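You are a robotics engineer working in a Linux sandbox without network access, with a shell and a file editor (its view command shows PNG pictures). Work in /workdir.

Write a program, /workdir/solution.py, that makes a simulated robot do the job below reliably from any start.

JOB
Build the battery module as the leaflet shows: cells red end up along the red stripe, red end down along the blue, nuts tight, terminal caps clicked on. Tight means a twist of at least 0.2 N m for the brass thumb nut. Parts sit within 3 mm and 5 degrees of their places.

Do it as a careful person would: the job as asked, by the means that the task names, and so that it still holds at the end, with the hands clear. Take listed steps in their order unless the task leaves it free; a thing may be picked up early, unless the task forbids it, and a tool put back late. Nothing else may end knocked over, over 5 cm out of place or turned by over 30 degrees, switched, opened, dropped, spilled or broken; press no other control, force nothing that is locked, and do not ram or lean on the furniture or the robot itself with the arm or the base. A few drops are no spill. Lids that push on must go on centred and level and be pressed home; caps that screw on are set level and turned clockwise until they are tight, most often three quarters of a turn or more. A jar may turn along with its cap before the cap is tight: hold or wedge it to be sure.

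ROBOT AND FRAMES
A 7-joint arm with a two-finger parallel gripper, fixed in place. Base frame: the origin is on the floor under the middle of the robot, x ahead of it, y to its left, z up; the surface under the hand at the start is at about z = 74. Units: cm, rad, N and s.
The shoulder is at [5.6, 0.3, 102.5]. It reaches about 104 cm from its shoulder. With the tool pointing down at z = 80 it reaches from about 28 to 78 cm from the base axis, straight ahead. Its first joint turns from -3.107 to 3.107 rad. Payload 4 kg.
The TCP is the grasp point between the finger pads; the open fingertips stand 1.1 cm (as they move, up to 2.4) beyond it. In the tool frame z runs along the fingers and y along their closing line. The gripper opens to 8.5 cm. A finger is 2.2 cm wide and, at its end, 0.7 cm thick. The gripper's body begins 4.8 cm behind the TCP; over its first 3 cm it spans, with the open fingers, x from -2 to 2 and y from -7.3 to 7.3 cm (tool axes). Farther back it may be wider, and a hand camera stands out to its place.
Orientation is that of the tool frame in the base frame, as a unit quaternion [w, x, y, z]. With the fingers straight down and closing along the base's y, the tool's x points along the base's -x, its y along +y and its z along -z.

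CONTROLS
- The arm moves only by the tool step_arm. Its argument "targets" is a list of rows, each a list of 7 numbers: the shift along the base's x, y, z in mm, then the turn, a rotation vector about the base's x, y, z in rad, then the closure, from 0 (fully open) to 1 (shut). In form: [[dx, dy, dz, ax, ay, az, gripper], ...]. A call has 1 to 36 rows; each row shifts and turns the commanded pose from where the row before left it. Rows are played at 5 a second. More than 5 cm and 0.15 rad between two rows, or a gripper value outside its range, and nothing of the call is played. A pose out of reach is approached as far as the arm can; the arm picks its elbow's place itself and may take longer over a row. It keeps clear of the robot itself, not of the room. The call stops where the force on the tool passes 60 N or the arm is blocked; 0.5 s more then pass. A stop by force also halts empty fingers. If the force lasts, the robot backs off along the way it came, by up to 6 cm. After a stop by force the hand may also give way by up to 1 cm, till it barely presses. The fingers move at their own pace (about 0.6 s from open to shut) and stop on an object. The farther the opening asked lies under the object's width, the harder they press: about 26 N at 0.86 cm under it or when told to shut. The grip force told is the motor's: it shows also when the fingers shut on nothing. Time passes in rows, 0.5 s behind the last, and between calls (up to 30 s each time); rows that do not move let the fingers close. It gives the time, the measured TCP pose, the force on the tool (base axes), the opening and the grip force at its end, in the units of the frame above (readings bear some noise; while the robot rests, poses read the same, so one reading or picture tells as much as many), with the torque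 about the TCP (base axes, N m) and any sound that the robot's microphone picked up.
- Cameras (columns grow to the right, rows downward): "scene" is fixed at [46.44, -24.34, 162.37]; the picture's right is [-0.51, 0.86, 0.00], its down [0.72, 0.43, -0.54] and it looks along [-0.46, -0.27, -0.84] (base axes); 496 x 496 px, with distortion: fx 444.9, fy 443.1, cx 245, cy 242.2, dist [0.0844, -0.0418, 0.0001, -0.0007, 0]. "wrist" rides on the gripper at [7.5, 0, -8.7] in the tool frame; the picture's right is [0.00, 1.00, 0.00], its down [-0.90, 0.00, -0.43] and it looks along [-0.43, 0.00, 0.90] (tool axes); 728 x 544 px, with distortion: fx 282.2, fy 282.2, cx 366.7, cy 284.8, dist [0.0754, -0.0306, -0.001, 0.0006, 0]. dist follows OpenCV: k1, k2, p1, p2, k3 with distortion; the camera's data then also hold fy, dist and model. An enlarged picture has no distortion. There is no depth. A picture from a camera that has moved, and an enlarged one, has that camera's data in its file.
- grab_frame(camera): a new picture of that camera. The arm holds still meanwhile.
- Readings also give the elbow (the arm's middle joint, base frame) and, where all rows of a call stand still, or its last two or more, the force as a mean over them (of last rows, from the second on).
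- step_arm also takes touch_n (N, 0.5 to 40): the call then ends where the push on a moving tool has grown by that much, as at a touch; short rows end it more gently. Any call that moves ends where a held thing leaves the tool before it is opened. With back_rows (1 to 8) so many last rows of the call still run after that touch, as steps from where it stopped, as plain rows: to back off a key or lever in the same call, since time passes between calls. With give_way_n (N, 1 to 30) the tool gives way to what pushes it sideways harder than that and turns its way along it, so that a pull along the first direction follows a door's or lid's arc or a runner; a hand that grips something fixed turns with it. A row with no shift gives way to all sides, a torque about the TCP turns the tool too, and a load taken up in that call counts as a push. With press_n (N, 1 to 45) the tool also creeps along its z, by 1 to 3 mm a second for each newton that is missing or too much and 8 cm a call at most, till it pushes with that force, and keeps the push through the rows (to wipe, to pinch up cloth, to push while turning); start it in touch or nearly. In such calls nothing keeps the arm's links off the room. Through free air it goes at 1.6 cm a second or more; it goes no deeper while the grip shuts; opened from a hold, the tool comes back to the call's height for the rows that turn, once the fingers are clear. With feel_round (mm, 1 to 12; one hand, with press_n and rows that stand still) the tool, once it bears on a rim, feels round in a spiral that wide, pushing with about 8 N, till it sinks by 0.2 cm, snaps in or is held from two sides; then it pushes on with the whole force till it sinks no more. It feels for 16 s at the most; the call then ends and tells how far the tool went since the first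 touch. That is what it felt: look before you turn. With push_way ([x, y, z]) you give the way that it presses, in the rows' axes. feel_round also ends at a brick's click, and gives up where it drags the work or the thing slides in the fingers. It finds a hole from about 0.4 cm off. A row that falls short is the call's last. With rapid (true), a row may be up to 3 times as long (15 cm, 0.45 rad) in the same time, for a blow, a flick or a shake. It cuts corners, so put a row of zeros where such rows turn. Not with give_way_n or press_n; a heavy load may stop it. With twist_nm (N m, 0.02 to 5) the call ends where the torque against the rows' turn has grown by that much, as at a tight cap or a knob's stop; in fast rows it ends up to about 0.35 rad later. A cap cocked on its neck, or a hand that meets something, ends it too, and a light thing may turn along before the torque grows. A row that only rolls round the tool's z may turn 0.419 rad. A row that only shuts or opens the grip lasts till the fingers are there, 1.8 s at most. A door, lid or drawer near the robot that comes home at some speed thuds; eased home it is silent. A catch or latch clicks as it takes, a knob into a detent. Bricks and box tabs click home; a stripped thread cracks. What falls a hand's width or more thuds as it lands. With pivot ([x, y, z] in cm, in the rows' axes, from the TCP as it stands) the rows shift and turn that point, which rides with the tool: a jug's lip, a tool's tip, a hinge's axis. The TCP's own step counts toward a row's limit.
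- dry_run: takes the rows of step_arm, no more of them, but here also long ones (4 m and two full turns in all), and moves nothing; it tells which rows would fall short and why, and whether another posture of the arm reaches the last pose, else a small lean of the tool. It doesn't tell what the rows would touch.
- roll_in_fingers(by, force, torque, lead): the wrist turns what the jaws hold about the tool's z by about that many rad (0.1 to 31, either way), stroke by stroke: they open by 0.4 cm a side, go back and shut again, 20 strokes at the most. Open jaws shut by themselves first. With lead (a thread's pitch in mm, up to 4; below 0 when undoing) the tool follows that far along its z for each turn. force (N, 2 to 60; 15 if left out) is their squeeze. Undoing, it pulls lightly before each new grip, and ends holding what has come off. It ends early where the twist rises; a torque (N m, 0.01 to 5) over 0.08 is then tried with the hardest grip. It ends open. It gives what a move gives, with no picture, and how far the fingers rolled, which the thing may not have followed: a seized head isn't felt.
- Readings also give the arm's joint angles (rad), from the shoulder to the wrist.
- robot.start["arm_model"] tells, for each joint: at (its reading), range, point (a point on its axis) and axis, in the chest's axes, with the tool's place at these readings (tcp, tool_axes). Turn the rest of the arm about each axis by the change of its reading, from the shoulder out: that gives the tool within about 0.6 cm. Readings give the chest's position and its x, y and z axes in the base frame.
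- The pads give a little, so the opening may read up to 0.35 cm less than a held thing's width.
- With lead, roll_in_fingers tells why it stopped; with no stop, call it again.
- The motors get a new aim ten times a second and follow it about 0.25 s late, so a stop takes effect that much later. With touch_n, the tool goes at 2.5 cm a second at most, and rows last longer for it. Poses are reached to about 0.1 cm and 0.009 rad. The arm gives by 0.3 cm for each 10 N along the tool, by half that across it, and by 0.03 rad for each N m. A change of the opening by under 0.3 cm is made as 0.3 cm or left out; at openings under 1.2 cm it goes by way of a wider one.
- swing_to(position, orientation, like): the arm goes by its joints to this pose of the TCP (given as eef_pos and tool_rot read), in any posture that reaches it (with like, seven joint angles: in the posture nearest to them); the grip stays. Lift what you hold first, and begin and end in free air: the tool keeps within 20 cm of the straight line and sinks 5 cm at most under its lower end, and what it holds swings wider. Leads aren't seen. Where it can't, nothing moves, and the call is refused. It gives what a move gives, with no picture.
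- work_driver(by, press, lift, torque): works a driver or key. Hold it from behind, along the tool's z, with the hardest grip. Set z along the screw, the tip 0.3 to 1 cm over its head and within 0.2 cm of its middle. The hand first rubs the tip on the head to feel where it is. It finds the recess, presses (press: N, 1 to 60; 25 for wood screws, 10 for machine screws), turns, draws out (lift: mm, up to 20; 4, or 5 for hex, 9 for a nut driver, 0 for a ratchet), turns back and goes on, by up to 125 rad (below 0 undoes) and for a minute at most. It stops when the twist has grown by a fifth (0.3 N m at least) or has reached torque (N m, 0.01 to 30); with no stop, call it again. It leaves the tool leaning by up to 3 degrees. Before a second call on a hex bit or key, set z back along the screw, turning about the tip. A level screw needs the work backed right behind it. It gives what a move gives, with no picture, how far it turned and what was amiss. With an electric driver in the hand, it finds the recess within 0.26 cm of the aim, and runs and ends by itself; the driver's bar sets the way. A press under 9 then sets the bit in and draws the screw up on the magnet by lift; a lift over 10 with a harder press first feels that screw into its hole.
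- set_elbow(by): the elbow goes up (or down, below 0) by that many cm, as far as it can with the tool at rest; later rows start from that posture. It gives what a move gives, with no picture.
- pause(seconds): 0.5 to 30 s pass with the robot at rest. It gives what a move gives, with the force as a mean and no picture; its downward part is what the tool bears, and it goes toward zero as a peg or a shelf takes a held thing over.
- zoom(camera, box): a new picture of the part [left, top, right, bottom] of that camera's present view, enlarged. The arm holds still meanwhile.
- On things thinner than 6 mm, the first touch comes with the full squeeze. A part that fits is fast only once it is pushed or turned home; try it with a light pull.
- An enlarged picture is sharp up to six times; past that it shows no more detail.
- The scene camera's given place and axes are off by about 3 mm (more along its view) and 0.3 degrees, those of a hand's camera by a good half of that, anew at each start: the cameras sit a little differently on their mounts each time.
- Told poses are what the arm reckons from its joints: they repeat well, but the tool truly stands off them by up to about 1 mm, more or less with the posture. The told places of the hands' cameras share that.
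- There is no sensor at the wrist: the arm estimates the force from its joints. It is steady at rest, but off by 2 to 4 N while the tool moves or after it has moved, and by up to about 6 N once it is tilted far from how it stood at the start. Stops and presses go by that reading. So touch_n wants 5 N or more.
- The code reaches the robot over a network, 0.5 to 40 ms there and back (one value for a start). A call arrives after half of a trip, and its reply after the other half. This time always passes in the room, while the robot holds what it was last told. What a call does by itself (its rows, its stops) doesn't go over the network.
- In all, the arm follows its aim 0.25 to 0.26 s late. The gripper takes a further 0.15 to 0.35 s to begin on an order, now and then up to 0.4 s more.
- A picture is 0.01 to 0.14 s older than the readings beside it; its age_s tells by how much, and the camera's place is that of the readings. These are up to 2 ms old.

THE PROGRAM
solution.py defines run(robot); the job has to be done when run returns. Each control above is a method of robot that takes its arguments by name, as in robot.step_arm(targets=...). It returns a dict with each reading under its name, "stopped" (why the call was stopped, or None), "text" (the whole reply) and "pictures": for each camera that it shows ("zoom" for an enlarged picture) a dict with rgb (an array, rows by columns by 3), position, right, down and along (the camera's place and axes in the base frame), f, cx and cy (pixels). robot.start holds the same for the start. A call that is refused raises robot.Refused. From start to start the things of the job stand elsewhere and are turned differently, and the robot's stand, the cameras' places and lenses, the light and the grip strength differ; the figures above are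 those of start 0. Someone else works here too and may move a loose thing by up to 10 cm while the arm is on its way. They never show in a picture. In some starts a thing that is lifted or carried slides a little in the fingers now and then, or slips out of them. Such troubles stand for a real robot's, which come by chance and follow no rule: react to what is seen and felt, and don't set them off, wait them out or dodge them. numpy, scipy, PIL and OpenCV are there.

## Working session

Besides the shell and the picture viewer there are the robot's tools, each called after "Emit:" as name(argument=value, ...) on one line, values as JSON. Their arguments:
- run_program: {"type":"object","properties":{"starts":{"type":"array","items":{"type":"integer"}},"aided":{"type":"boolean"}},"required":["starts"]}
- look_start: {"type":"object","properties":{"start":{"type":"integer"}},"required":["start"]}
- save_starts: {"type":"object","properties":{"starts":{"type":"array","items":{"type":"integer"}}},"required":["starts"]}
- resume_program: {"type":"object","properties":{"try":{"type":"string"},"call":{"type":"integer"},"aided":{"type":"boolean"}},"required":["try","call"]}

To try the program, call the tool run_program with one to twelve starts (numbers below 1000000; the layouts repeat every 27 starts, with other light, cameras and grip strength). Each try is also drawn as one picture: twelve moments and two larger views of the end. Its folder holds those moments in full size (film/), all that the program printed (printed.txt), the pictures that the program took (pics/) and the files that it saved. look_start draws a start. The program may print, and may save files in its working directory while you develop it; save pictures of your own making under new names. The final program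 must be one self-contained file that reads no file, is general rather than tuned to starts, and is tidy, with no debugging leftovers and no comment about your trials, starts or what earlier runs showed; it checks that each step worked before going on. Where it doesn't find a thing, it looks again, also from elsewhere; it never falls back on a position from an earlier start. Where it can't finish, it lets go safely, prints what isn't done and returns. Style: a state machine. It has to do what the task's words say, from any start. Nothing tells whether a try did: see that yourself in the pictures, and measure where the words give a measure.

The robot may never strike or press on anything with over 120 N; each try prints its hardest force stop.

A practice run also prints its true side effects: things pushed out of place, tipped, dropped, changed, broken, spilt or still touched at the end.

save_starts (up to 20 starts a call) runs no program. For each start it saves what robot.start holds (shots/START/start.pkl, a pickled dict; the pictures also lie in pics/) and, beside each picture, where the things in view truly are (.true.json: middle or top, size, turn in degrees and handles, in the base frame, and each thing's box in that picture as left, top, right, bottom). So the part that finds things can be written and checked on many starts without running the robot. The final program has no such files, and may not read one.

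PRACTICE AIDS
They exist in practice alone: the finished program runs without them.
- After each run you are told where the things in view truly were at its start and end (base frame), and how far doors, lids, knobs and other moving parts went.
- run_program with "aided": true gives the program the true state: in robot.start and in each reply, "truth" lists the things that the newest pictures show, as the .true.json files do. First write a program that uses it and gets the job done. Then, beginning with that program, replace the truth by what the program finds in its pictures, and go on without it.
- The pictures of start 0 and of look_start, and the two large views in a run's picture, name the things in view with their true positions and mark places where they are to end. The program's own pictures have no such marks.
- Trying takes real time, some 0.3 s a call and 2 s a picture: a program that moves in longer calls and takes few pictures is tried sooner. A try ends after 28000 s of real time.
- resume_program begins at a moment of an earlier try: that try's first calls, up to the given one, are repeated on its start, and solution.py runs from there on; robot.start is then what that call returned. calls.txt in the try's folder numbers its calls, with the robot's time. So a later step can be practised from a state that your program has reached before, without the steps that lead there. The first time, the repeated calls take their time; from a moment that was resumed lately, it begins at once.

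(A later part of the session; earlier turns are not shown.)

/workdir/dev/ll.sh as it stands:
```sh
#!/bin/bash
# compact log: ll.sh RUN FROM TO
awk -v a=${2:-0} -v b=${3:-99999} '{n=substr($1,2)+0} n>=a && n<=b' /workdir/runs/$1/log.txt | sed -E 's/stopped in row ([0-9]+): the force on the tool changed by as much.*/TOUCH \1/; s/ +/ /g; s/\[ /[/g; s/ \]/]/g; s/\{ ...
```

```bash
cd /workdir && cat src/60_plan.py
```

```text
# ---------------------------------------------------------------- grips

@dataclass(frozen=True)
class Hold:
    """How an upright part is taken."""
    centre: tuple           # the point of the part that comes between the pads
    lowest: float           # how far down the fingertips may go, from the part's underside
    width: float
    is_round: bool
    lift: float = 3.5       # how far it has to rise straight up


HOLDS = {
    'base': Hold((0, 0, 2.6), 1.5, 6.2, False, 0.5),
    'cooler': Hold((0, 0, 1.6), 0.6, 1.6, False),
    'cell': Hold((0, 0, 5.8), 4.95, 1.8, True, 7.2),
    'frame': Hold((0, 0, 2.2), 1.25, 1.7, True),
    'bar': Hold((2.6, 0, 1.1), 0.5, 1.2, True),
    'clamp': Hold((0, 0, 0.45), 0.1, 5.4, False),
    'nut': Hold((0, 0, 0.9), 0.25, 2.6, True),
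    'red cap': Hold((0, 0, 0.9), 0.25, 1.5, True),
    'black cap': Hold((0, 0, 0.9), 0.25, 1.5, True),
}


@dataclass(frozen=True)
class Handle:
    """Two opposite sides of a part that the pads can take, however it lies."""
    low: tuple              # corners of the area of contact, drawn midway between the two sides
    high: tuple
    width: float
    across: tuple = ()      # the closing direction; without one, any at right angles to the part's z
    floor: float = -99.0    # height on the part that the fingertips have to stay above
    fall: float = 0.0       # how far they may stand beyond the side on which the part is to be set down

    def points(self, pitch):
        counts = np.maximum(np.ceil(np.subtract(self.high, self.low) / pitch), 1)
        return self.low + lattice(*((np.arange(n) + 0.5) / n for n in counts)) * np.subtract(self.high, self.low)

    def closings(self, down):
        """The closing directions that are about level when gravity points this way."""
        angles = np.arctan2(down[1], down[0]) + YAWS
        round_about = np.c_[np.cos(angles), np.sin(angles), 0 * angles]
        ways = np.outer((1, -1), self.across) if self.across else round_about
        return ways[np.abs(ways @ down) < 0.65]


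HANDLES = {
    'cooler': (Handle((-4.8, 0, 0.1), (4.8, 0, 2.5), 1.6, (0, 1, 0)),
               Handle((-4.8, -0.6, 1.3), (4.8, 0.6, 1.3), 2.6, (0, 0, 1))),
    'cell': (Handle((0, 0, 0), (0, 0, CELL_LENGTH), 1.8),
             Handle((-0.3, -0.3, 3.25), (0.3, 0.3, 3.25), CELL_LENGTH, (0, 0, 1))),
    'frame': (Handle((0, 0, 1.1), (0, 0, 3.1), 1.7, floor=1.0), Handle((-8, 0, 0), (8, 0, 0.9), 6.0, (0, 1, 0))),
    'bar': (Handle((2.6, 0, 0.4), (2.6, 0, 1.5), 1.2, floor=0.35),
            Handle((-5, 0, 0), (5, 0, 0.3), 1.55, (0, 1, 0), fall=0.4)),
    'clamp': (Handle((-8, 0, 0), (8, 0, 0.8), 5.4, (0, 1, 0)),),
    'nut': (Handle((0, 0, 0.5), (0, 0, 1.3), 2.6, fall=0.3),
            Handle((-0.6, -0.6, 0.7), (0.6, 0.6, 0.7), 1.4, (0, 0, 1))),
    **dict.fromkeys(('red cap', 'black cap'), (Handle((0, 0, 0), (0, 0, 1.35), 1.5, fall=0.4),
                                               Handle((-0.4, -0.4, 0.75), (0.4, 0.4, 0.75), 1.5, (0, 0, 1), fall=0.2))),
}
YAWS = np.arange(24) * np.pi / 12
TILTS = np.radians([0, 18, -18, 35, -35, 45, -45, 55, -55])
ROUND_SIDE = None
WRIST_SKIN = (palm_solids() + wrist_solids()).skin(1.6)
WRIST_CORNERS = np.vstack((palm_solids() + wrist_solids()).hulls())


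@dataclass
class Grip:
    tool: np.ndarray        # where the tool goes to take the part
    in_hand: np.ndarray     # the part's pose in the tool's frame once it is held
    centre: np.ndarray      # the point between the pads, in the part's frame
    side: np.ndarray        # the part's direction that is to point down when it is let go
    width: float
    lift: float
    cost: float
    spare: float = 0.0      # how much wider than that the part is before the fingers turn it straight
    opening: float = 0.0
    way: np.ndarray = field(default_factory=UP.copy)    # the hand comes from this direction and leaves in it


@functools.lru_cache(maxsize=None)
def hand_skin(opening):
    return finger_solids(opening).skin(0.45), np.vstack([knuckle_solids(opening).skin(1.1), WRIST_SKIN])


def upright_grips(thing, tilts=(0, 0.1, -0.1, 0.2, -0.2, 0.33, -0.33, 0.47, 0.6)):
    """Grips from above on a standing part, leaning more or less."""
    hold = HOLDS[thing.name]
    flip = RED_END_DOWN if thing.name == 'cell' and thing.pose[2, 2] < 0 else UPRIGHT
    centre, room_below = np.array(hold.centre, float), max(0.0, thing.pose[2, 3] - TABLE)

    def tool(yaw, tilt, roll):
        axes = pointing_down(yaw, tilt, roll)
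        lower_finger = max(0.0, (hold.width / 2 + 0.3) * abs(np.sin(roll)) - room_below)
        tip_height = hold.lowest + 1.1 * abs(np.sin(tilt)) + lower_finger
        beyond = (centre[2] - tip_height) / -axes[2, 2]
        return flip @ pose(centre + axes[:, 2] * (beyond - tip_depth(hold.width)), axes)

    rolls = [0] if hold.is_round else [roll for roll in np.arange(-3, 4) / 10 if abs(roll) * hold.width < 0.7]
    return [Grip(thing.pose @ tool(yaw, tilt, roll), inverse(tool(yaw, tilt, 0)), carry(flip, centre), -flip[:3, 2],
                 hold.width, hold.lift, 4 * abs(tilt) + 0.3 * (tilt < 0) + 12 * abs(roll))
            for tilt in tilts for roll in rolls for yaw in (YAWS if hold.is_round else (0, np.pi))]


def attitudes(name, upright=True):
    """Groups of the sides with which a part can be set down: first the right one, then one new grip from it, then two.

    A flat part that lies upside down is leant on its end, to fall the right way.
    """
    if name == 'cooler':
        return [-UP], [(1, 0, 0), (-1, 0, 0)], [(0, 1, 0), (0, -1, 0), UP]
    if KINDS[name].span:
        return [-UP], [(0.966, 0, -0.259), (-0.966, 0, -0.259)], [UP]
    return ([-UP], [ROUND_SIDE], [UP])[::1 if upright else -1]


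def facing(sides, direction):
    """Of these sides of a part, the one that lies nearest to a direction."""
    return max((unit(direction * (1, 1, 0) if side is ROUND_SIDE else side) for side in sides), key=direction.dot)


def fingertip_places(handle, axes, floors):
    """Places for the fingertips on a handle, drawn back behind each floor (a normal and a distance along it)."""
    tips = handle.points(1.4)
    offsets = lattice((-0.6, 0, 0.6), 0, (0.4, 1.0)) if len(tips) < 3 else [UP]
    tips = (tips[:, None] + offsets @ axes.T).reshape(-1, 3)
    for normal, limit in floors * 6:
        corner = np.abs(normal @ axes[:, :2]) @ (1.1, handle.width / 2 + 0.5)
        back = normal - (normal @ axes[:, 1]) * axes[:, 1]
        tips -= np.outer(np.maximum(tips @ normal + corner + 0.16 - limit, 0), back / max(back @ back, 0.1))
    return tips


def pinches(thing, sides):
    """Grips on a part in any attitude with which it can be set down on one of these sides."""
    shape, down, grips = thing.kind.shape, -thing.pose[2, :3], []
    for handle in HANDLES[thing.name]:
        contact = handle.points(0.1)
        for y, tilt in itertools.product(handle.closings(down), TILTS):
            z = turn(y * tilt) @ unit(down - (down @ y) * y)
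            axes, side = np.column_stack([np.cross(y, z), y, z]), facing(sides, z)
            if side @ z < 0.55 or abs(side @ y) > 0.3:
                continue
            underside = (shape.skin @ side).max()
            floors = [(side, underside + handle.fall), (-UP, -handle.floor), (down, (shape.skin @ down).max())]
            leaning = 1.5 * (angle_between(z, down) ** 2 + angle_between(z, side) ** 2) + 5 * abs(y @ down)
            for tip in fingertip_places(handle, axes, floors):
                tool = pose(tip - z * tip_depth(handle.width), axes)
                beside, _, ahead = ((contact - tip) @ axes).T
                inside = np.minimum(1.1 - np.abs(beside), np.minimum(-ahead, 2.5 + ahead))
                touched = contact[inside > 0]
                if len(touched) < 4 or (carry(tool, WRIST_CORNERS) @ side).max() > underside - 0.4:
                    continue
                fall = max(0.0, tip @ side + 1.1 * abs(side @ axes[:, 0]) - underside)
                looseness = 0.5 / min(np.ptp(touched, axis=0).max(), 2.0) + 0.3 / inside.max()
                lever = distance(touched.mean(0), thing.kind.middle)
                grips.append(Grip(thing.pose @ tool, inverse(tool), touched.mean(0), side, handle.width,
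                                  max(HOLDS[thing.name].lift, 5.0), leaning + looseness + 2 * fall + 0.12 * lever))
    return grips


def last_resorts(thing):
    """Grips that set a part down as it lies. Those on a round part may be skew: the fingers then turn it straight."""
    grips = pinches(thing, [-levelled(thing.kind, thing.pose)[2, :3]])
    for grip, angle in itertools.product(grips, [0.0] if thing.kind.span else (0.0, 0.35, -0.35, 0.7, -0.7)):
        pivot = pose(carry(thing.pose, grip.centre))
        tool = pivot @ at(yaw=angle) @ inverse(pivot) @ grip.tool
        beside, across, _ = carry(inverse(tool), thing.skin).T
        spare = np.ptp(across[np.abs(beside) < 1.3]) - grip.width if angle else 0.0
        yield replace(grip, tool=tool, spare=max(spare, 0.0), cost=grip.cost + 3 * abs(angle))


# ---------------------------------------------------------------- plans

RAKE_OPENING = 6.0
RAKE_GAP = 0.5              # between the fingers and the plate as they come down behind it


@dataclass
class Plan:
    thing: Thing
    grip: Grip
    goal: np.ndarray        # where the part is to go: in the base's frame if it is mounted
    mounts: bool
    cost: float


def supposing(thing, T, test):
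    """The outcome of a test with the thing imagined set down at another pose."""
    present = thing.pose, thing.askew
    thing.pose, thing.askew = T, False
    try:
        return test()
    finally:
        thing.pose, thing.askew = present


def hand_room(tool, opening, solids, own=Solids()):
    """Least gap between the hand and the table or the solids. Only the fingers may come close to its own load."""
    fingers, upper = (carry(tool, points) for points in hand_skin(round(opening, 1)))
    if fingers[:, 2].min() < TABLE + 0.05 or own.gap(fingers, 0.5).min() < -0.05:
        return -1.0
    return min(solids.gap(fingers, 2.0).min(), (solids + own).gap(upper, 2.4).min() - 0.4,
               upper[:, 2].min() - TABLE - 0.2)


def crowding(room):
    return np.inf if room < 0.08 else 0.5 / (room + 0.15)


def way_out(thing, grip, others):
    """Cost and direction of the better way to an askew part and back: from above, or along the fingers."""
    options = []
    for way, penalty in ((UP, 0.0), (-grip.tool[:3, 2], 0.3)):
        shifts = np.outer((0.8, 1.6, 3.0, 5.0), way)
        room = min(hand_room(shifted(grip.tool, shift), grip.opening, others, thing.solids) for shift in shifts)
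        clash = max(0.0, -others.gap(thing.skin + shifts[:, None]).min())
        options.append((crowding(room) + 6 * clash + penalty, way))
    return min(options, key=lambda option: option[0])


class Planner:
    def __init__(self, world, arm):
        self.world, self.arm = world, arm
        self.shunned = []           # tool poses at which the present step has gone wrong
        self.visited = []           # places from which the camera has looked closely in this step
        self.track = Solids()       # the room that is kept free for sliding the base

    def overhang(self, tool):
        return self.world.ground.overhang(carry(tool, WRIST_CORNERS))

    def effort(self, tool, rise):
        """Cost of coming down to a tool pose from so far above."""
        failures = sum(distance(T[:2, 3], tool[:2, 3]) < 1.5 and lean_between(T, tool) < 0.15 for T in self.shunned)
        return max(strain(tool), strain(shifted(tool, UP * rise))) + 0.7 * failures + self.overhang(tool)

    # ---- taking and mounting

    def usable(self, thing, grips):
        """The grips that the arm can take without touching anything else, with their costs; the likeliest first."""
        others = self.world.solids(but=[thing])
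        for grip in grips:
            grip.cost += self.effort(grip.tool, grip.lift)
        for grip in sorted((grip for grip in grips if np.isfinite(grip.cost)), key=lambda grip: grip.cost):
            options = []
            for play, penalty in ((1.4, 0.0), (0.7, 0.5)):
                opening = grip.width + grip.spare + play
                tool = shifted(grip.tool, grip.tool[:3, 2] * min(0.0, tip_depth(grip.width) - tip_depth(opening)))
                options.append((crowding(hand_room(tool, opening, others, thing.solids)) + penalty, opening))
                if options[0][0] < 0.8:
                    break
            cost, grip.opening = min(options)
            if thing.askew and np.isfinite(cost):
                detour, grip.way = way_out(thing, grip, others)
                cost += detour
            if np.isfinite(cost):
                hidden = others.crossed(carry(thing.pose, thing.kind.shape.edges[::6, :3]), carry(grip.tool, CAMERA))
                yield grip, grip.cost + cost + 2.0 * hidden.mean() ** 2

    def ease(self, thing, grips):
        """Cost of the likeliest of these grips; infinite if none can be taken."""
        return next((cost for _, cost in self.usable(thing, grips)), np.inf)

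    def mount(self, thing, step, base):
        """The best grip and seat for mounting a part that stands the right way up, or None."""
        others = self.world.solids(but=[thing])
        costs, best = {}, None
        for grip, cost in self.usable(thing, upright_grips(thing)):
            if best and grip.cost + 0.4 > best.cost:
                break
            cost += 0.1 * lean_between(grip.tool, self.arm.pose)
            for seat in step.seats(thing):
                tool = base.pose @ seat @ inverse(grip.in_hand)
                key = np.round(tool, 2).tobytes()
                if key not in costs:
                    costs[key] = (self.effort(tool, SAFE_HEIGHT - 0.7 - step.place[2])
                                  + step.preference(inverse(base.pose) @ tool))
                    if np.isfinite(costs[key]):
                        costs[key] += crowding(hand_room(tool, grip.width + 0.5, others))
                total = cost + costs[key]
                if np.isfinite(total) and (best is None or total < best.cost):
                    best = Plan(thing, grip, seat, True, total)
        return best

    # ---- setting down

    def free_spots(self, thing, others):
        """Places on the bare table, well within reach, with room round them; the best first."""
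        ground = self.world.ground
        spots, room = ground.bare_spots(thing.solids)
        if not len(spots):
            return
        room = np.minimum(room, others.gap(spots + 0.2 * UP, 14.0))
        merit = (np.minimum(room, thing.kind.radius + 10) + 0.3 * np.minimum(ground.margin(spots), 18)
                 - 0.1 * np.linalg.norm(spots - thing.middle, axis=1))
        reach = np.linalg.norm(spots[:, :2] - SHOULDER[:2], axis=1)
        merit[(room < min(thing.kind.radius, 4.0) + 2.5) | (reach < 36) | (reach > 64)] = -np.inf
        while np.isfinite(merit.max()):
            spot = spots[np.argmax(merit)]
            merit[np.linalg.norm(spots - spot, axis=1) < 5] = -np.inf
            yield spot

    def placings(self, thing, grip):
        """Poses in which a part that is held with this grip can be let go on the table, with their costs."""
        others, skin = self.world.solids(but=[thing]) + self.track, thing.kind.shape.skin
        level = turn(shortest_turn(grip.in_hand[:3, :3] @ grip.side, UP)) @ grip.in_hand[:3, :3]
        tips = carry(inverse(grip.in_hand), hand_skin(round(grip.width, 1))[0])
        height = max((skin @ grip.side).max(), (tips @ grip.side).max() + 0.1)
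        for spot in itertools.islice(self.free_spots(thing, others), 14):
            options = []
            for yaw in bearing_of(spot) + YAWS:
                axes = pointing_down(yaw) @ level
                part = pose(spot + UP * height - axes @ skin.mean(0) * (1, 1, 0), axes)
                tool = part @ inverse(grip.in_hand)
                if self.overhang(tool) < 1:
                    options.append((self.effort(tool, 8) + 0.15 * lean_between(tool, grip.tool), tool, part))
            clear = ((part, effort) for effort, tool, part in sorted(options, key=lambda option: option[0])
                     if effort < 3 and others.gap(carry(part, skin)).min() > 1.5
                     and hand_room(tool, grip.width + 1.0, others) > 0.3)
            yield from itertools.islice(clear, 0, 12, 3)

    def relocate(self, thing, grips, follow_up=lambda: 0.0):
        """A plan that takes a part with one of these grips and sets it down elsewhere, or None.

        follow_up gives the cost of going on with the part from the place that it is imagined at.
        """
        options = [(grip, cost + 0.1 * lean_between(grip.tool, self.arm.pose))
                   for grip, cost in itertools.islice(self.usable(thing, grips), 12)]
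        for grip, cost in sorted(options, key=lambda option: option[1])[:3]:
            plans = (Plan(thing, grip, goal, False, cost + effort + 5 + supposing(thing, goal, follow_up))
                     for goal, effort in itertools.islice(self.placings(thing, grip), 16))
            plans = list(itertools.islice((plan for plan in plans if np.isfinite(plan.cost)), 5))
            if plans:
                return min(plans, key=lambda plan: plan.cost)
        return None

    def righting(self, thing, upright, follow_up=lambda: 0.0):
        """A plan that sets a part down the right way up, else as few grips away from that as it can, or None."""
        for sides in attitudes(thing.name, upright):
            plan = self.relocate(thing, pinches(thing, sides), follow_up)
            if plan:
                return plan

            def follow_up(better=sides):
                return self.ease(thing, pinches(thing, better))
        return self.relocate(thing, list(last_resorts(thing))) if thing.askew else None

    def setting_aside(self, held, grip, upright):
        """A plan that sets the held part down in the best attitude that its grip allows, or None."""
        along = grip.in_hand[2, :3]
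        for side in [facing(sides, along) for sides in attitudes(held.name, upright)] + [along]:
            if side @ along > 0.5:
                for goal, effort in self.placings(held, replace(grip, side=side)):
                    return Plan(held, replace(grip, side=side), goal, False, effort)
        return None

    # ---- bringing things within reach

    def raking(self, plate):
        """Tool poses that hook the fingertips behind a far plate and draw it within reach, or None."""
        away = unit(plate.pose[:3, 1] * (1, 1, 0)) * np.sign(plate.pose[:3, 1] @ outward(plate.middle))
        rack = self.world.one('rack')
        others, obstacles = self.world.solids(but=[plate]), self.world.solids(but=[plate, rack])
        draws = []
        for draw in np.arange(1.0, 12.0):
            nearer = shifted(plate.pose, -away * draw)
            falls_off = rack and plate.pose[2, 3] > TABLE + 0.6 and (rack.middle - nearer[:3, 3]) @ away > 6
            if falls_off or obstacles.gap(carry(nearer, border(17.6, 5.4, 0.6, 0.6)[0])).min() < 0.5:
                break
            ease = supposing(plate, nearer, lambda: self.ease(plate, upright_grips(plate)))
            draws.append((max(ease, 1.2), draw if np.isfinite(ease) else -draw))
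        for tilt in np.arange(0.3, 1.15, 0.05) if draws else ():
            axes = pointing_down(np.arctan2(away[1], away[0]), tilt)
            corner = plate.pose[:3, 3] + away * (2.7 + 0.65 * np.tan(tilt) + RAKE_GAP) + UP * 0.15
            hook = pose(corner - axes @ (-1.1, 0, tip_depth(RAKE_OPENING)), axes)
            if max(strain(hook), strain(shifted(hook, UP * 4))) < 0.6 and hand_room(hook, RAKE_OPENING, others) > 0.1:
                return hook, shifted(hook, -away * (abs(min(draws)[1]) + RAKE_GAP))
        return None

    def dragging(self, thing):
        """A tool pose that sets the shut fingertips on top of a part, and a shift toward free room; or None."""
        others, skin = self.world.solids(but=[thing]), thing.skin
        body, tops = skin[skin[:, 2] > skin[:, 2].min() + 0.25], skin[skin[:, 2] > skin[:, 2].max() - 0.15]
        central = skin[np.linalg.norm(skin[:, :2] - thing.middle[:2], axis=1) < 1.5]
        tops = [*tops[np.argsort(np.linalg.norm(tops - thing.middle, axis=1))][:24:4],
                np.append(thing.middle[:2], central[:, 2].max())]
        ways = []
        for way in circle(0, 0, 0, 3.5, 16):
            gaps = others.gap(body + np.outer((0, 0.15, 0.3, 0.6, 1), way)[:, None], 3.0)
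            if gaps.min() > min(gaps[0].min(), 0.0) - 0.15 and self.world.ground.margin(thing.middle + way)[0] > 4:
                ways.append((0.3 * max(0.0, reach_of(thing.middle + way) - 64) - gaps[-1].mean(), way))
        ways, options = sorted(ways, key=lambda way: way[0])[:4], []
        for top, yaw, tilt in itertools.product(tops, YAWS, (0.2, 0.5, 0.8, 1.0, -0.2, -0.5)):
            axes = pointing_down(yaw, tilt)
            tool = pose(top - axes @ (-1.1 * np.sign(tilt), 0, tip_depth(0)), axes)
            cost = self.effort(tool, 4) + abs(tilt) + 0.1 * distance(top, thing.middle)
            options += [(cost + penalty, tool, way) for penalty, way in ways if np.isfinite(cost)]
        for _, tool, way in sorted(options, key=lambda option: option[0]):
            shifts = (0.1 * way - 0.2 * UP, 0.5 * way, way, -2 * tool[:3, 2], -4.5 * tool[:3, 2])
            if all(hand_room(shifted(tool, shift), 0.0, others) > 0.05 for shift in shifts):
                return tool, way
        return None

    def site_ok(self, T):
        """Whether all steps can be done on a base that stands there."""
        posts = carry(T, [(POST_X, 0, 0), (-POST_X, 0, 0)])
        sockets = carry(T, [(x, y, 0) for x, y in SOCKETS])
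        if not all(27 < reach_of(post) < 69.6 for post in posts) or not all(27 < reach_of(s) < 68.4 for s in sockets):
            return False
        swept = np.vstack([circle(*post[:2], TABLE + 19.5, 10.7, 24) for post in posts])
        return all(leaflet.solids.gap(swept).min() > 1.0 for leaflet in self.world.all('leaflet'))

    def new_site(self, base):
        """Grip and goal for sliding the base to where it can be worked on, and the parts in its way; or None.

        It is too heavy to be lifted at arm's length.
        """
        world, away = self.world, outward(base.middle)
        stands = sum((thing.solids for thing in world.things if thing.name in ('tray', 'rack')), Solids())
        loose = [thing for thing in world.things if thing.name in HANDLES and stands.gap(thing.skin).min() > 0.5]
        fixed, rim = world.solids(but=[base] + loose), border(19.6, 10.0, (0.15, 1.2), 0.6)[0]
        moves = sorted(itertools.product(np.arange(-12, 30), np.arange(-30, 31), np.arange(-10, 11) * 0.15),
                       key=lambda move: np.hypot(move[0], move[1]) + 9 * abs(move[2]))
        goals = (shifted(base.pose @ at(yaw=spin), aside * np.cross(UP, away) - inward * away)
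                 for inward, aside, spin in moves)
        goals = (goal for goal in goals
                 if all(self.site_ok(shifted(goal, slack * outward(goal[:3, 3]))) for slack in (0.6, -0.6, 0.0))
                 and world.ground.margin(carry(goal, rim)).min() > 5 and fixed.gap(carry(goal, rim)).min() > 1.6)
        grips = [grip for grip, _ in self.usable(base, upright_grips(base, tilts=(0, 0.1, -0.1, 0.2, 0.3)))]
        options = []
        for rank, goal in enumerate(itertools.islice(goals, 600)):
            way = line(base.pose, goal, 1.0)
            grip = next((grip for grip in grips[:6]
                         if all(np.isfinite(strain(T @ inverse(grip.in_hand), STRETCH + 1)) for T in way)), None)
            if grip and fixed.gap(np.vstack([carry(T, rim) for T in way]), 1.0).min() > 0.5:
                plates = np.array(way) @ base.kind.shape.solids.poses[0]
                track = Solids(plates, [(9.8, 5.0, 0.6)] * len(way), [False] * len(way))
                track.halves[-1] += 1.0
                blockers = [thing for thing in loose if track.gap(thing.skin).min() < 0.5]
                options.append((len(blockers) + rank / 600, grip, goal, track, blockers))
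                if not blockers:
                    break
        return min(options, key=lambda option: option[0])[1:] if options else None

    # ---- moving and looking

    def vantage(self, points, but=()):
        """The tool pose from which the camera sees these points best, and otherwise than before."""
        middle, blockers, solids = points.mean(0), self.world.solids(but), self.world.solids()
        back = 7.0 + 1.2 * np.linalg.norm(points - middle, axis=1).max()
        options = []
        for yaw, tilt, more in itertools.product(bearing_of(middle) + YAWS[::2], (-0.2, 0.25, 0.6, 0.9), (0, 5, 12)):
            axes = pointing_down(yaw, tilt)
            tool = within_reach(pose(middle - axes @ (3, 0, back + more), axes))
            sight = middle - carry(tool, CAMERA)
            alike = sum(max(0.0, 1 - angle_between(sight, middle - eye)) for eye in self.visited
                        if distance(middle, eye) < 2 * np.linalg.norm(sight))
            options.append((self.effort(tool, 0) + 0.06 * np.linalg.norm(sight) + 1.5 * alike + 0.4 * abs(tilt - 0.4)
                            + 3 * max(0.0, angle_between(sight, axes @ (-0.3, 0, 1)) - 0.3)
                            + 1.5 * np.var(points @ unit(sight)) / np.var(points, axis=0).sum()
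                            + 0.1 * lean_between(tool, self.arm.pose)
                            + 3 * blockers.crossed(points, middle - sight).mean(), tool))
        for cost, tool in sorted(options, key=lambda option: option[0]):
            if np.isfinite(cost) and hand_room(tool, FULL_OPENING, solids) > 1.5:
                self.visited.append(carry(tool, CAMERA))
                return tool
        raise Setback('there is no place to look from')

    def way(self, start, goal, opening, load):
        """Poses that lead from start to goal above the things on the table; load is held, in the tool's frame."""
        others = self.world.solids(but=[self.world.held])
        points = np.vstack([*hand_skin(round(opening, 1)), load])[::2]

        def room(poses):
            return others.gap(np.vstack([carry(T, points) for T in poses]), 1.5).min()

        def raised(T, height, inward):
            T = shifted(T, UP * max(0.0, TABLE + height - carry(T, points)[:, 2].min()))
            return within_reach(shifted(T, -inward * outward(T[:3, 3])))

        wanted = min(0.8, room([start]), room([goal])) - 0.1
        short = distance(start[:3, 3], goal[:3, 3]) < 6 and lean_between(start, goal) < 0.45
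        detours = [(0, 0)] * int(short) + [(8.3, 0), (SAFE_HEIGHT, 0), (SAFE_HEIGHT, 8), (15, 8), (15, 16), (28, 20)]
        options = []
        for height, inward in detours:
            corners = [start, raised(start, height, 0), raised(start, height, inward),
                       raised(goal, height, inward), raised(goal, height, 0), goal]
            legs = [sweep(a, b) for a, b in zip(corners, corners[1:]) if np.abs(a - b).max() > 1e-3]
            poses = sum(legs, []) or [goal]
            options.append((room([T for a, b in zip([start] + poses, poses) for T in line(a, b, 1.5)]), poses))
            if options[-1][0] >= wanted:
                return poses
        return max(options, key=lambda option: option[0])[1]
```

```bash
cd /workdir && W=230 dev/ll.sh 040_start459 398 530 | grep -v " fit " | cut -c1-230
```

```text
[398 1292s] 4r [-0.161 0.141 -3.576] p [-15.85, -29.34, 81.17] F [0.4, 0.4, 1.1] w 2.88 j37 0.4 -0.6 
[399 1294s] 9r [0.028 0.022 -4.488] T9 p [-15.77, -29.31, 76.67] F [0.2, 0.6, 1.1] w 2.88 j37 0.3 -0.5 
[401 1296s] 1r [0.116 -0.105 0.] p [-15.71, -29.41, 76.68] F [0.5, -0.2, 1.1] w 2.88 j37 0.3 -0.5 
[402 1297s] 2r [0. 0. 0.] p [-15.71, -29.41, 76.68] F [0.5, -0.3, 1.0] w 1.48 j37 0.3 -0.5 
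[403 1299s] 3r [0. 0. 3.5] p [-15.7, -29.39, 80.23] F [-0.4, 0.1, -0.2] w 1.48 j37 0.3 -0.6 
[403 1300s] STATE bring red cap
[404 1300s] 24r [19.84 -33.081 8.221] p [-10.5, -46.25, 86.68] F [1.5, 0.4, 0.7] w 0.6 j37 0.1 -0.2 stopped in row 13: the held thing left the tool; the commanded pose is now the measured one ['heard: thud'] 
[404 1303s] PRINT Setback in bring: stopped in row 13: the held thing left the tool; the commanded pose is now the measured one
[404 1303s] STATE recover red cap
[405 1303s] 1r [0. 0. 1.273] p [-10.5, -46.24, 87.98] F [0.6, 0.3, -0.7] w 0.6 j37 0.1 -0.2 
[406 1304s] 2r [0. 0. 0.] p [-10.51, -46.27, 87.92] F [0.7, 0.0, -0.4] w 8.53 j37 0.1 -0.2 
[407 1306s] update 407 1.6s gone [] new ['red cap[-11.3 -52.8]'] missing {} red cap[-11.3 -52.8 74.7]A?z[0.06 -1. -0.]m2.05
[407 1306s] STATE choose red cap
[407 1306s] STATE examine red cap
[408 1306s] 7r [0.757 -2.035 -5.894] p [-9.76, -48.25, 82.04] F [0.3, 0.8, 0.0] w 8.53 j37 0.0 0.1 
[409 1310s] update 409 1.6s red cap[-11.3 -52.8 75.]A?z[0.24 -0.66 -0.71]m2.40
[410 1310s] pinpoint 410 5.4s red cap ['[-11.34 -52.77 74.89] askew True z[0.24 -0.66 -0.71] x[0.9 0.43 -0.1] merit 2.09 sup 0.97']
[410 1310s] STATE choose red cap
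[410 1310s] STATE choose_grip red cap
[410 1310s] STATE approach red cap
[411 1310s] 13r [-1.378 -5.104 2.744] p [-11.01, -53.34, 84.76] F [-0.5, 1.3, 2.2] w 8.53 j37 0.0 0.5 
[412 1321s] update 412 0.4s red cap[-11.3 -52.8 74.9]Az[0.24 -0.66 -0.71]m2.09
[412 1321s] STATE approach red cap
[412 1321s] STATE take red cap
[412 1321s] plan red cap to [-9.8 -47.7 75.] side [0.14 -0.99 0.] cost 12.28 w 1.5 open 2.9 z [-0.1 0.29 -0.95] way [0. 0. 1.] c [0. 0. 0.68]
[413 1321s] 4r [-0.06 -0.014 -3.446] p [-11.13, -53.37, 81.36] F [-0.4, 0.4, 0.3] w 2.93 j37 0.0 0.5 
[414 1324s] 10r [0. 0.001 -4.513] T9 p [-11.14, -53.43, 76.81] F [0.3, 0.4, 1.3] w 2.93 j37 -0.0 0.5 
[416 1327s] 1r [-0.042 0.159 0.] p [-11.21, -53.27, 76.82] F [0.4, -0.1, 1.0] w 2.93 j37 -0.0 0.5 
[417 1328s] 2r [0. 0. 0.] p [-11.2, -53.27, 76.82] F [0.4, 0.0, 1.0] w 1.48 j37 -0.0 0.5 
[418 1330s] 10r [0. 0. 5.] T14 p [-11.21, -53.22, 81.84] F [-1.1, 0.2, 0.4] w 1.48 j37 -0.0 0.5 
[418 1332s] STATE set_down red cap
[418 1332s] plan red cap to [-9.8 -47.7 75.] side [0.14 -0.99 0.] cost 12.28 w 1.5 open 2.9 z [-0.1 0.29 -0.95] way [0. 0. 1.] c [0. 0. 0.68]
[419 1332s] 20r [1.229 5.541 -0.609] p [-9.99, -47.64, 81.27] F [-0.3, 0.2, 1.4] w 1.48 j37 -0.6 1.8 
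[420 1337s] update 420 0.6s
[420 1337s] PRINT Setback in set_down: the part has turned in the fingers
[420 1337s] STATE recover red cap
[421 1337s] 3r [0. 0. 6.935] p [-9.96, -47.67, 88.25] F [0.0, 0.3, 0.2] w 1.48 j37 -0.6 1.8 
[421 1338s] STATE set_down red cap
[421 1338s] plan red cap to [-9.4 -47.2 75.5] side [0.14 -0.99 0.] cost 0.37 w 1.5 open 2.9 z [-0.1 0.29 -0.95] way [0. 0. 1.] c [0. 0. 0.68]
[422 1338s] 14r [0.65 0.551 -6.939] p [-9.3, -47.13, 81.19] F [0.2, 0.7, 1.2] w 1.48 j37 -0.5 1.3 
[423 1342s] update 423 0.6s
[424 1342s] 7r [-0.052 -0.039 -3.184] T9 p [-9.38, -47.2, 78.07] F [0.1, 0.4, 0.4] w 1.48 j37 -0.5 1.4 
[425 1345s] 6r [0. 0. -1.1] T6 p [-9.39, -47.18, 77.05] F [0.8, 0.4, 0.9] w 1.48 j37 -0.5 1.4 
[426 1346s] 2r [0. 0. 0.] p [-9.39, -47.18, 77.05] F [0.9, 0.4, 0.9] w 2.48 j37 -0.5 1.4 
[427 1348s] 3r [0. 0. 8.186] p [-9.39, -47.13, 85.27] F [-0.4, 0.4, 0.2] w 2.48 j37 -0.5 1.3 
[428 1349s] 2r [0. 0. 0.] p [-9.39, -47.14, 85.24] F [-0.5, 0.3, 0.3] w 8.53 j37 -0.5 1.3 
[429 1350s] update 429 1.7s gone ['red cap[-9.1 -47.8]'] new ['red cap[-7.3 -50.7]'] missing {} red cap[-7.3 -50.7 74.8]A?z[-0.73 0.68 -0.01]m2.14
[429 1350s] STATE choose red cap
[429 1350s] STATE examine red cap
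[430 1350s] 15r [0.727 -3.073 -1.643] p [-8.69, -50.28, 83.63] F [-0.6, 1.1, 0.6] w 8.53 j37 -0.1 1.3 
[431 1356s] update 431 1.2s red cap[-7.3 -50.7 74.7]A?z[-0.73 0.68 -0.]m2.13
[432 1356s] pinpoint 432 5.9s red cap ['[-7.39 -50.65 74.65] askew True z[-0.73 0.68 -0.01] x[0.68 0.73 -0.05] merit 2.10 sup 0.77']
[432 1356s] STATE choose red cap
[432 1356s] STATE choose_grip red cap
[432 1356s] STATE approach red cap
[433 1356s] 15r [0.111 0.697 1.205] p [-8.51, -49.61, 84.81] F [0.4, 0.0, 0.6] w 8.53 j37 -0.8 1.8 
[434 1368s] update 434 0.6s red cap[-7.4 -50.6 74.6]Az[-0.73 0.68 -0.01]m2.23
[434 1368s] STATE approach red cap
[434 1368s] STATE take red cap
[434 1368s] plan red cap to [-11. -45. 74.3] side [-0. -0. -1.] cost 11.45 w 1.5 open 2.9 z [0.52 -0.48 -0.71] way [0. 0. 1.] c [0. 0. 1.06]
[435 1368s] 4r [-0.024 0.029 -3.72] p [-8.47, -49.54, 81.11] F [-0.8, 0.9, -0.2] w 2.84 j37 -0.8 1.8 
[436 1372s] 10r [-0.044 -0.006 -4.512] T9 p [-8.49, -49.51, 76.59] F [0.0, 0.1, 1.4] w 2.84 j37 -0.8 1.9 
[438 1375s] 1r [0.158 -0.058 0.] p [-8.37, -49.61, 76.61] F [-0.4, 0.2, 1.6] w 2.84 j37 -0.8 1.9 
[439 1376s] 2r [0. 0. 0.] p [-8.34, -49.62, 76.61] F [-0.5, 0.4, 1.5] w 1.48 j37 -0.8 1.9 
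[440 1377s] 10r [0. 0. 5.] T14 p [-8.39, -49.63, 81.57] F [-0.2, -1.4, -0.3] w 1.48 j37 -0.8 1.8 
[440 1379s] STATE set_down red cap
[440 1379s] plan red cap to [-11. -45. 74.3] side [-0. -0. -1.] cost 11.45 w 1.5 open 2.9 z [0.52 -0.48 -0.71] way [0. 0. 1.] c [0. 0. 1.06]
[441 1379s] 23r [-0.797 3.923 -0.552] p [-9.17, -45.71, 81.01] F [1.7, -0.3, 1.1] w 1.48 j37 0.3 0.8 
[442 1384s] update 442 0.4s
[442 1384s] PRINT Setback in set_down: the part has turned in the fingers
[442 1384s] STATE recover red cap
[443 1384s] 3r [0. 0. 6.969] p [-9.15, -45.69, 88.01] F [2.1, 0.4, -0.5] w 1.48 j37 0.3 0.9 
[443 1386s] STATE set_down red cap
[443 1386s] plan red cap to [-10.3 -45.5 74.7] side [0.05 1. -0.] cost 0.34 w 1.5 open 2.9 z [0.52 -0.48 -0.71] way [0. 0. 1.] c [0. 0. 1.06]
[444 1386s] 19r [-2.7 1.335 -6.232] p [-11.81, -44.33, 81.74] F [0.5, -0.5, 1.1] w 1.48 j37 -0.5 2.1 
[445 1391s] update 445 0.6s
[446 1391s] 9r [-0.003 0.025 -4.122] T9 p [-11.85, -44.39, 77.62] F [-1.1, -0.1, 0.6] w 1.48 j37 -0.5 2.1 
[447 1394s] 6r [0. 0. -1.1] T6 p [-11.83, -44.36, 76.77] F [0.3, 1.5, 5.0] w 1.48 j37 -0.5 2.1 
[448 1396s] 2r [0. 0. 0.] p [-11.84, -44.36, 76.78] F [-0.1, 0.8, 0.4] w 2.48 j37 -0.5 2.1 
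[449 1398s] 3r [0. 0. 8.538] p [-11.86, -44.32, 85.1] F [-0.4, 0.4, 0.3] w 2.48 j37 -0.5 2.0 
[450 1399s] 2r [0. 0. 0.] p [-11.84, -44.3, 85.08] F [-0.7, -0.7, 0.3] w 8.53 j37 -0.5 2.0 
[451 1400s] update 451 2.0s red cap[-10.9 -45. 74.7]A?z[-0.8 0.6 0.01]m2.23
[451 1400s] STATE choose red cap
[451 1400s] STATE examine red cap
[452 1400s] 11r [-7.038 2.451 -7.54] p [-18.89, -41.88, 77.52] F [0.0, 0.8, 0.7] w 8.53 j37 -0.5 2.3 
[453 1406s] update 453 1.3s red cap[-10.8 -45. 74.7]A?z[-0.8 0.6 0.]m2.24
[454 1406s] pinpoint 454 5.9s red cap ['[-10.86 -44.96 74.72] askew True z[-0.8 0.59 0.02] x[0.55 0.74 0.39] merit 2.18 sup 0.85']
[454 1406s] STATE choose red cap
[454 1406s] STATE choose_grip red cap
[454 1406s] STATE approach red cap
[455 1406s] 11r [6.743 -2.133 7.267] p [-12.18, -43.99, 84.81] F [-1.1, 0.2, 0.5] w 8.53 j37 -0.5 2.1 
[456 1417s] update 456 0.6s red cap[-10.9 -45. 74.7]Az[-0.8 0.59 0.02]m2.23
[456 1417s] STATE approach red cap
[456 1417s] STATE take red cap
[456 1417s] plan red cap to [-11. -45. 74.3] side [-0. -0. -1.] cost 11.12 w 1.5 open 2.9 z [0.57 -0.42 -0.71] way [0. 0. 1.] c [0. 0. 1.01]
[457 1417s] 4r [0.017 -0.009 -3.675] p [-12.12, -44.06, 81.06] F [-0.7, -0.2, 1.2] w 2.84 j37 -0.5 2.2 
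[458 1422s] 9r [-0.013 0.026 -4.465] T9 p [-12.1, -44.01, 76.56] F [-0.4, 0.1, 1.3] w 2.84 j37 -0.5 2.2 
[460 1424s] 2r [0. 0. 0.] p [-12.1, -44.01, 76.6] F [-0.4, 0.0, 1.5] w 1.48 j37 -0.5 2.2 
[461 1425s] 10r [0. 0. 5.] T14 p [-12.08, -44.06, 81.64] F [-0.5, 1.0, 0.3] w 1.48 j37 -0.5 2.2 
[461 1428s] STATE set_down red cap
[461 1428s] plan red cap to [-11. -45. 74.3] side [-0. -0. -1.] cost 11.12 w 1.5 open 2.9 z [0.57 -0.42 -0.71] way [0. 0. 1.] c [0. 0. 1.01]
[462 1428s] 20r [2.687 -2.1 -0.538] p [-9.44, -46.2, 81.04] F [1.3, 0.1, 0.3] w 1.48 j37 0.3 0.8 
[463 1432s] update 463 0.3s
[463 1432s] PRINT Setback in set_down: the part has turned in the fingers
[463 1432s] STATE recover red cap
[464 1432s] 3r [0. 0. 6.958] p [-9.44, -46.16, 88.06] F [0.9, 0.0, 0.0] w 1.48 j37 0.3 0.9 
[464 1434s] STATE set_down red cap
[464 1434s] plan red cap to [-10.3 -45.5 74.7] side [-0.39 0.92 -0.] cost 0.33 w 1.5 open 2.9 z [0.57 -0.42 -0.71] way [0. 0. 1.] c [0. 0. 1.01]
[465 1434s] 17r [-2.465 1.833 -6.081] p [-11.91, -44.36, 81.95] F [-0.5, 0.3, 0.5] w 1.48 j37 -0.4 2.1 
[466 1439s] update 466 0.6s
[467 1439s] 8r [-0.039 0.04 -3.928] T9 p [-11.95, -44.3, 78.02] F [-0.5, -0.4, 2.0] w 1.48 j37 -0.4 2.2 
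[468 1442s] 6r [0. 0. -1.1] T6 p [-11.88, -44.2, 76.95] F [0.1, 0.8, 1.4] w 1.48 j37 -0.4 2.2 
[469 1443s] 2r [0. 0. 0.] p [-11.93, -44.28, 76.95] F [0.2, 0.5, 0.6] w 2.52 j37 -0.4 2.2 
[470 1444s] 3r [0. 0. 8.144] p [-11.89, -44.22, 85.08] F [-0.2, -0.1, 0.7] w 2.52 j37 -0.4 2.1 
[471 1446s] 2r [0. 0. 0.] p [-11.89, -44.25, 85.06] F [0.4, -0.5, 1.5] w 8.53 j37 -0.4 2.1 
[472 1448s] update 472 1.8s red cap[-10.9 -45.2 74.7]A?z[0.6 0.8 -0.03]m2.24
[472 1448s] STATE choose red cap
[472 1448s] STATE examine red cap
[473 1448s] 20r [0.108 -1.609 -1.547] p [-11.83, -45.85, 83.6] F [0.8, -0.1, 1.2] w 8.53 j37 -0.1 2.3 
[474 1454s] update 474 1.5s red cap[-11. -45.1 74.9]A?z[0.54 0.7 -0.46]m2.24
[475 1454s] pinpoint 475 6.2s red cap ['[-11.01 -45.16 74.74] askew True z[0.77 -0.63 -0.05] x[0.56 0.64 0.52] merit 2.05 sup 0.73']
[475 1454s] STATE choose red cap
[475 1454s] STATE choose_grip red cap
[475 1454s] STATE approach red cap
[476 1454s] 36r [1.581 -0.319 0.893] p [-10.31, -46.24, 84.51] F [1.1, 0.4, 0.8] w 8.53 j37 1.0 -0.6 
[477 1472s] 17r [0.608 -0.108 0.343] p [-9.67, -46.38, 84.81] F [0.8, -0.4, -0.2] w 8.53 j37 1.4 -1.7 
[478 1476s] update 478 0.5s red cap[-11. -45.2 74.7]Az[0.77 -0.63 -0.05]m2.12
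[478 1476s] STATE approach red cap
[478 1476s] STATE take red cap
[478 1476s] plan red cap to [-11. -45. 74.3] side [-0. -0. -1.] cost 11.60 w 1.5 open 2.9 z [-0.64 0.52 -0.57] way [0. 0. 1.] c [0. 0. 1.01]
[479 1476s] 4r [0.019 0.046 -3.869] p [-9.69, -46.28, 80.95] F [1.9, -0.9, 0.1] w 2.95 j37 1.3 -1.8 
[480 1480s] 10r [0.029 -0.004 -4.507] T9 p [-9.64, -46.27, 76.45] F [1.1, -0.5, -0.2] w 2.95 j37 1.3 -1.8 
[482 1482s] 1r [-0.001 0.134 0.] p [-9.58, -46.21, 76.46] F [0.7, -0.1, -0.1] w 2.95 j37 1.3 -1.8 
[483 1483s] 2r [0. 0. 0.] p [-9.59, -46.22, 76.47] F [0.7, 0.0, -0.1] w 1.48 j37 1.3 -1.8 
[484 1485s] 10r [0. 0. 5.] T14 p [-9.64, -46.21, 81.5] F [1.1, -0.5, -0.6] w 1.48 j37 1.3 -1.8 
[484 1487s] STATE set_down red cap
[484 1487s] plan red cap to [-11. -45. 74.3] side [-0. -0. -1.] cost 11.60 w 1.5 open 2.9 z [-0.64 0.52 -0.57] way [0. 0. 1.] c [0. 0. 1.01]
[485 1487s] 21r [-2.875 2.247 -0.171] p [-12.48, -43.95, 81.32] F [-0.7, 0.4, 0.7] w 1.48 j37 0.8 -0.5 
[486 1492s] update 486 0.7s
[487 1492s] 8r [0.064 0.098 -3.736] T9 p [-12.43, -43.89, 77.54] F [-0.9, -0.6, 1.6] w 1.48 j37 0.8 -0.4 
[488 1495s] 6r [0. 0. -1.1] T6 p [-12.39, -43.88, 76.55] F [-0.1, 1.0, 2.7] w 1.48 j37 0.7 -0.4 
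[489 1497s] 2r [0. 0. 0.] p [-12.38, -43.85, 76.53] F [0.9, 1.7, 4.0] w 2.48 j37 0.7 -0.4 
[490 1498s] 3r [0. 0. 8.603] p [-12.39, -43.83, 85.11] F [-0.3, -0.1, 0.1] w 2.52 j37 0.8 -0.5 
[491 1499s] 2r [0. 0. 0.] p [-12.39, -43.83, 85.1] F [-0.3, 0.1, 0.2] w 8.53 j37 0.8 -0.5 
[492 1501s] update 492 2.4s red cap[-10.9 -45. 74.7]?z[0. -0. 1.]m2.24
[492 1501s] STATE choose red cap
[492 1501s] STATE examine red cap
[493 1501s] 14r [2.801 -0.992 -1.434] p [-9.58, -44.87, 83.64] F [0.3, 0.5, 0.3] w 8.53 j37 0.9 -0.3 
[494 1507s] update 494 1.3s red cap[-10.9 -44.9 74.7]?z[0. -0. 1.]m2.23
[495 1507s] pinpoint 495 6.3s red cap ['[-11.03 -44.92 74.82] askew True z[0.01 0. -1.] x[-0.83 0.56 -0.01] merit 2.29 sup 0.96']
[495 1507s] STATE choose red cap
[495 1507s] STATE choose_grip red cap
[495 1507s] STATE approach red cap
[496 1507s] 35r [-0.156 -0.392 1.153] p [-9.77, -45.2, 84.8] F [0.2, 0.0, 0.0] w 8.53 j37 0.6 1.3 
[497 1523s] update 497 0.6s red cap[-11. -44.9 74.8]Az[0.01 0. -1.]m2.35
[497 1523s] STATE approach red cap
[497 1523s] STATE take red cap
[497 1523s] plan red cap to [-11.9 -44.9 75.1] side [0.94 -0.35 0.] cost 14.32 w 1.5 open 2.9 z [-0.56 0.14 -0.82] way [0. 0. 1.] c [0. 0. 0.39]
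[498 1523s] 4r [0.012 -0.021 -3.516] p [-9.72, -45.19, 81.23] F [-0.3, -0.1, 1.1] w 2.84 j37 0.6 1.2 
[499 1526s] 9r [-0.013 -0.026 -4.473] T9 p [-9.76, -45.23, 76.8] F [0.7, -0.8, 0.9] w 2.84 j37 0.6 1.2 
[501 1528s] 2r [0. 0. 0.] p [-9.76, -45.24, 76.79] F [0.7, -0.8, 0.9] w 1.48 j37 0.6 1.2 
[502 1530s] 10r [0. 0. 5.] T14 p [-9.71, -45.23, 81.8] F [-0.8, 0.7, 0.9] w 1.48 j37 0.6 1.2 
[502 1532s] STATE set_down red cap
[502 1532s] plan red cap to [-11.9 -44.9 75.1] side [0.94 -0.35 0.] cost 14.32 w 1.5 open 2.9 z [-0.56 0.14 -0.82] way [0. 0. 1.] c [0. 0. 0.39]
[503 1532s] 21r [-3.43 0.458 -0.766] p [-13.21, -44.78, 80.96] F [0.3, -0.2, 1.4] w 1.48 j37 -0.1 2.5 
[504 1537s] update 504 0.7s
[504 1537s] PRINT Setback in set_down: the part has turned in the fingers
[504 1537s] STATE recover red cap
[505 1537s] 3r [0. 0. 6.828] p [-13.16, -44.73, 87.84] F [-0.1, -0.8, -0.3] w 1.48 j37 -0.1 2.4 
[505 1539s] STATE set_down red cap
[505 1539s] plan red cap to [-10.8 -44.7 76.2] side [0.94 -0.35 0.] cost 0.51 w 1.5 open 2.9 z [-0.56 0.14 -0.82] way [0. 0. 1.] c [0. 0. 0.39]
[506 1539s] 9r [1.729 0.424 -6.63] p [-11.47, -44.34, 81.19] F [0.5, -0.3, 1.3] w 1.48 j37 -0.0 2.4 
[507 1542s] update 507 0.7s
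[508 1542s] 8r [0.057 -0.014 -3.557] T9 p [-11.39, -44.35, 77.61] F [-0.2, -0.2, 0.7] w 1.48 j37 -0.1 2.5 
[509 1545s] 6r [0. 0. -1.1] T6 p [-11.46, -44.34, 76.68] F [-0.4, 0.2, 3.3] w 1.48 j37 -0.1 2.5 
[510 1547s] 2r [0. 0. 0.] p [-11.35, -44.39, 76.58] F [-0.7, 0.4, 1.3] w 2.48 j37 -0.1 2.5 
[511 1548s] 3r [0. 0. 8.526] p [-11.37, -44.36, 85.16] F [0.1, 0.1, 0.0] w 2.48 j37 -0.0 2.4 
[512 1549s] 2r [0. 0. 0.] p [-11.38, -44.37, 85.11] F [0.1, -0.1, 0.2] w 8.53 j37 -0.0 2.4 
[513 1551s] update 513 1.9s red cap[-10.3 -44.4 74.8]A?z[0.94 -0.34 -0.]m2.35
[513 1551s] STATE choose red cap
[513 1551s] STATE examine red cap
[514 1551s] 36r [1.185 -1.081 -1.27] p [-10.16, -45.43, 83.87] F [-0.4, 0.0, 0.9] w 8.53 j37 0.8 -0.9 
[515 1561s] 11r [0.279 -0.243 -0.291] p [-9.95, -45.63, 83.63] F [-0.1, -0.4, 1.1] w 8.53 j37 1.0 -1.7 
[516 1564s] update 516 1.6s red cap[-10.4 -44.3 74.7]A?z[0.96 -0.28 -0.]m2.34
[517 1564s] pinpoint 517 5.8s red cap ['[-10.28 -44.38 74.78] askew True z[-0.95 0.29 -0.13] x[0.13 -0.03 -0.99] merit 2.02 sup 0.70']
[517 1564s] STATE choose red cap
[517 1564s] STATE choose_grip red cap
[517 1564s] STATE approach red cap
[518 1564s] 18r [-1.975 1.772 1.21] p [-11.9, -43.91, 84.79] F [-0.2, -0.6, 0.7] w 8.53 j37 0.6 -0.5 
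[519 1577s] update 519 0.9s red cap[-10.3 -44.4 74.8]Az[-0.95 0.29 -0.13]m2.21
[519 1577s] STATE approach red cap
[519 1577s] STATE take red cap
[519 1577s] plan red cap to [-7. -48. 74.3] side [-0. -0. -1.] cost 12.31 w 1.5 open 2.9 z [0.68 -0.21 -0.71] way [0. 0. 1.] c [0. 0. 1.06]
[520 1577s] 4r [-0.006 0.014 -3.645] p [-11.92, -43.84, 81.09] F [-1.0, -0.2, 0.8] w 2.88 j37 0.6 -0.4 
[521 1581s] 9r [0.004 -0.021 -4.47] T9 p [-11.94, -43.92, 76.65] F [0.2, -0.3, 1.4] w 2.88 j37 0.5 -0.4 
[523 1584s] 2r [0. 0. 0.] p [-11.95, -43.91, 76.63] F [-0.2, -0.1, 1.3] w 1.48 j37 0.5 -0.3 
[524 1585s] 10r [0. 0. 5.] T14 p [-11.86, -43.91, 81.69] F [0.0, -1.3, 0.9] w 1.48 j37 0.5 -0.4 
[524 1588s] STATE set_down red cap
[524 1588s] plan red cap to [-7. -48. 74.3] side [-0. -0. -1.] cost 12.31 w 1.5 open 2.9 z [0.68 -0.21 -0.71] way [0. 0. 1.] c [0. 0. 1.06]
[525 1588s] 24r [6.715 -5.166 -0.701] p [-5.22, -49.02, 80.96] F [0.5, -0.5, 0.4] w 1.48 j37 1.2 -1.8 
[526 1593s] update 526 0.4s
[527 1593s] 6r [0.435 -0.179 -2.825] T9 p [-4.82, -49.2, 78.13] F [1.7, -0.2, 0.7] w 1.48 j37 1.2 -1.9 
[528 1595s] 6r [0. 0. -1.1] T6 p [-4.81, -49.22, 77.02] F [2.5, 0.1, 1.3] w 1.44 j37 1.2 -1.9 
[529 1597s] 2r [0. 0. 0.] p [-4.81, -49.22, 77.01] F [2.5, 0.0, 1.4] w 2.48 j37 1.2 -1.9 
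[530 1598s] 3r [0. 0. 7.679] p [-4.73, -49.25, 84.75] F [0.3, -0.6, 0.2] w 2.48 j37 1.2 -1.8 
```

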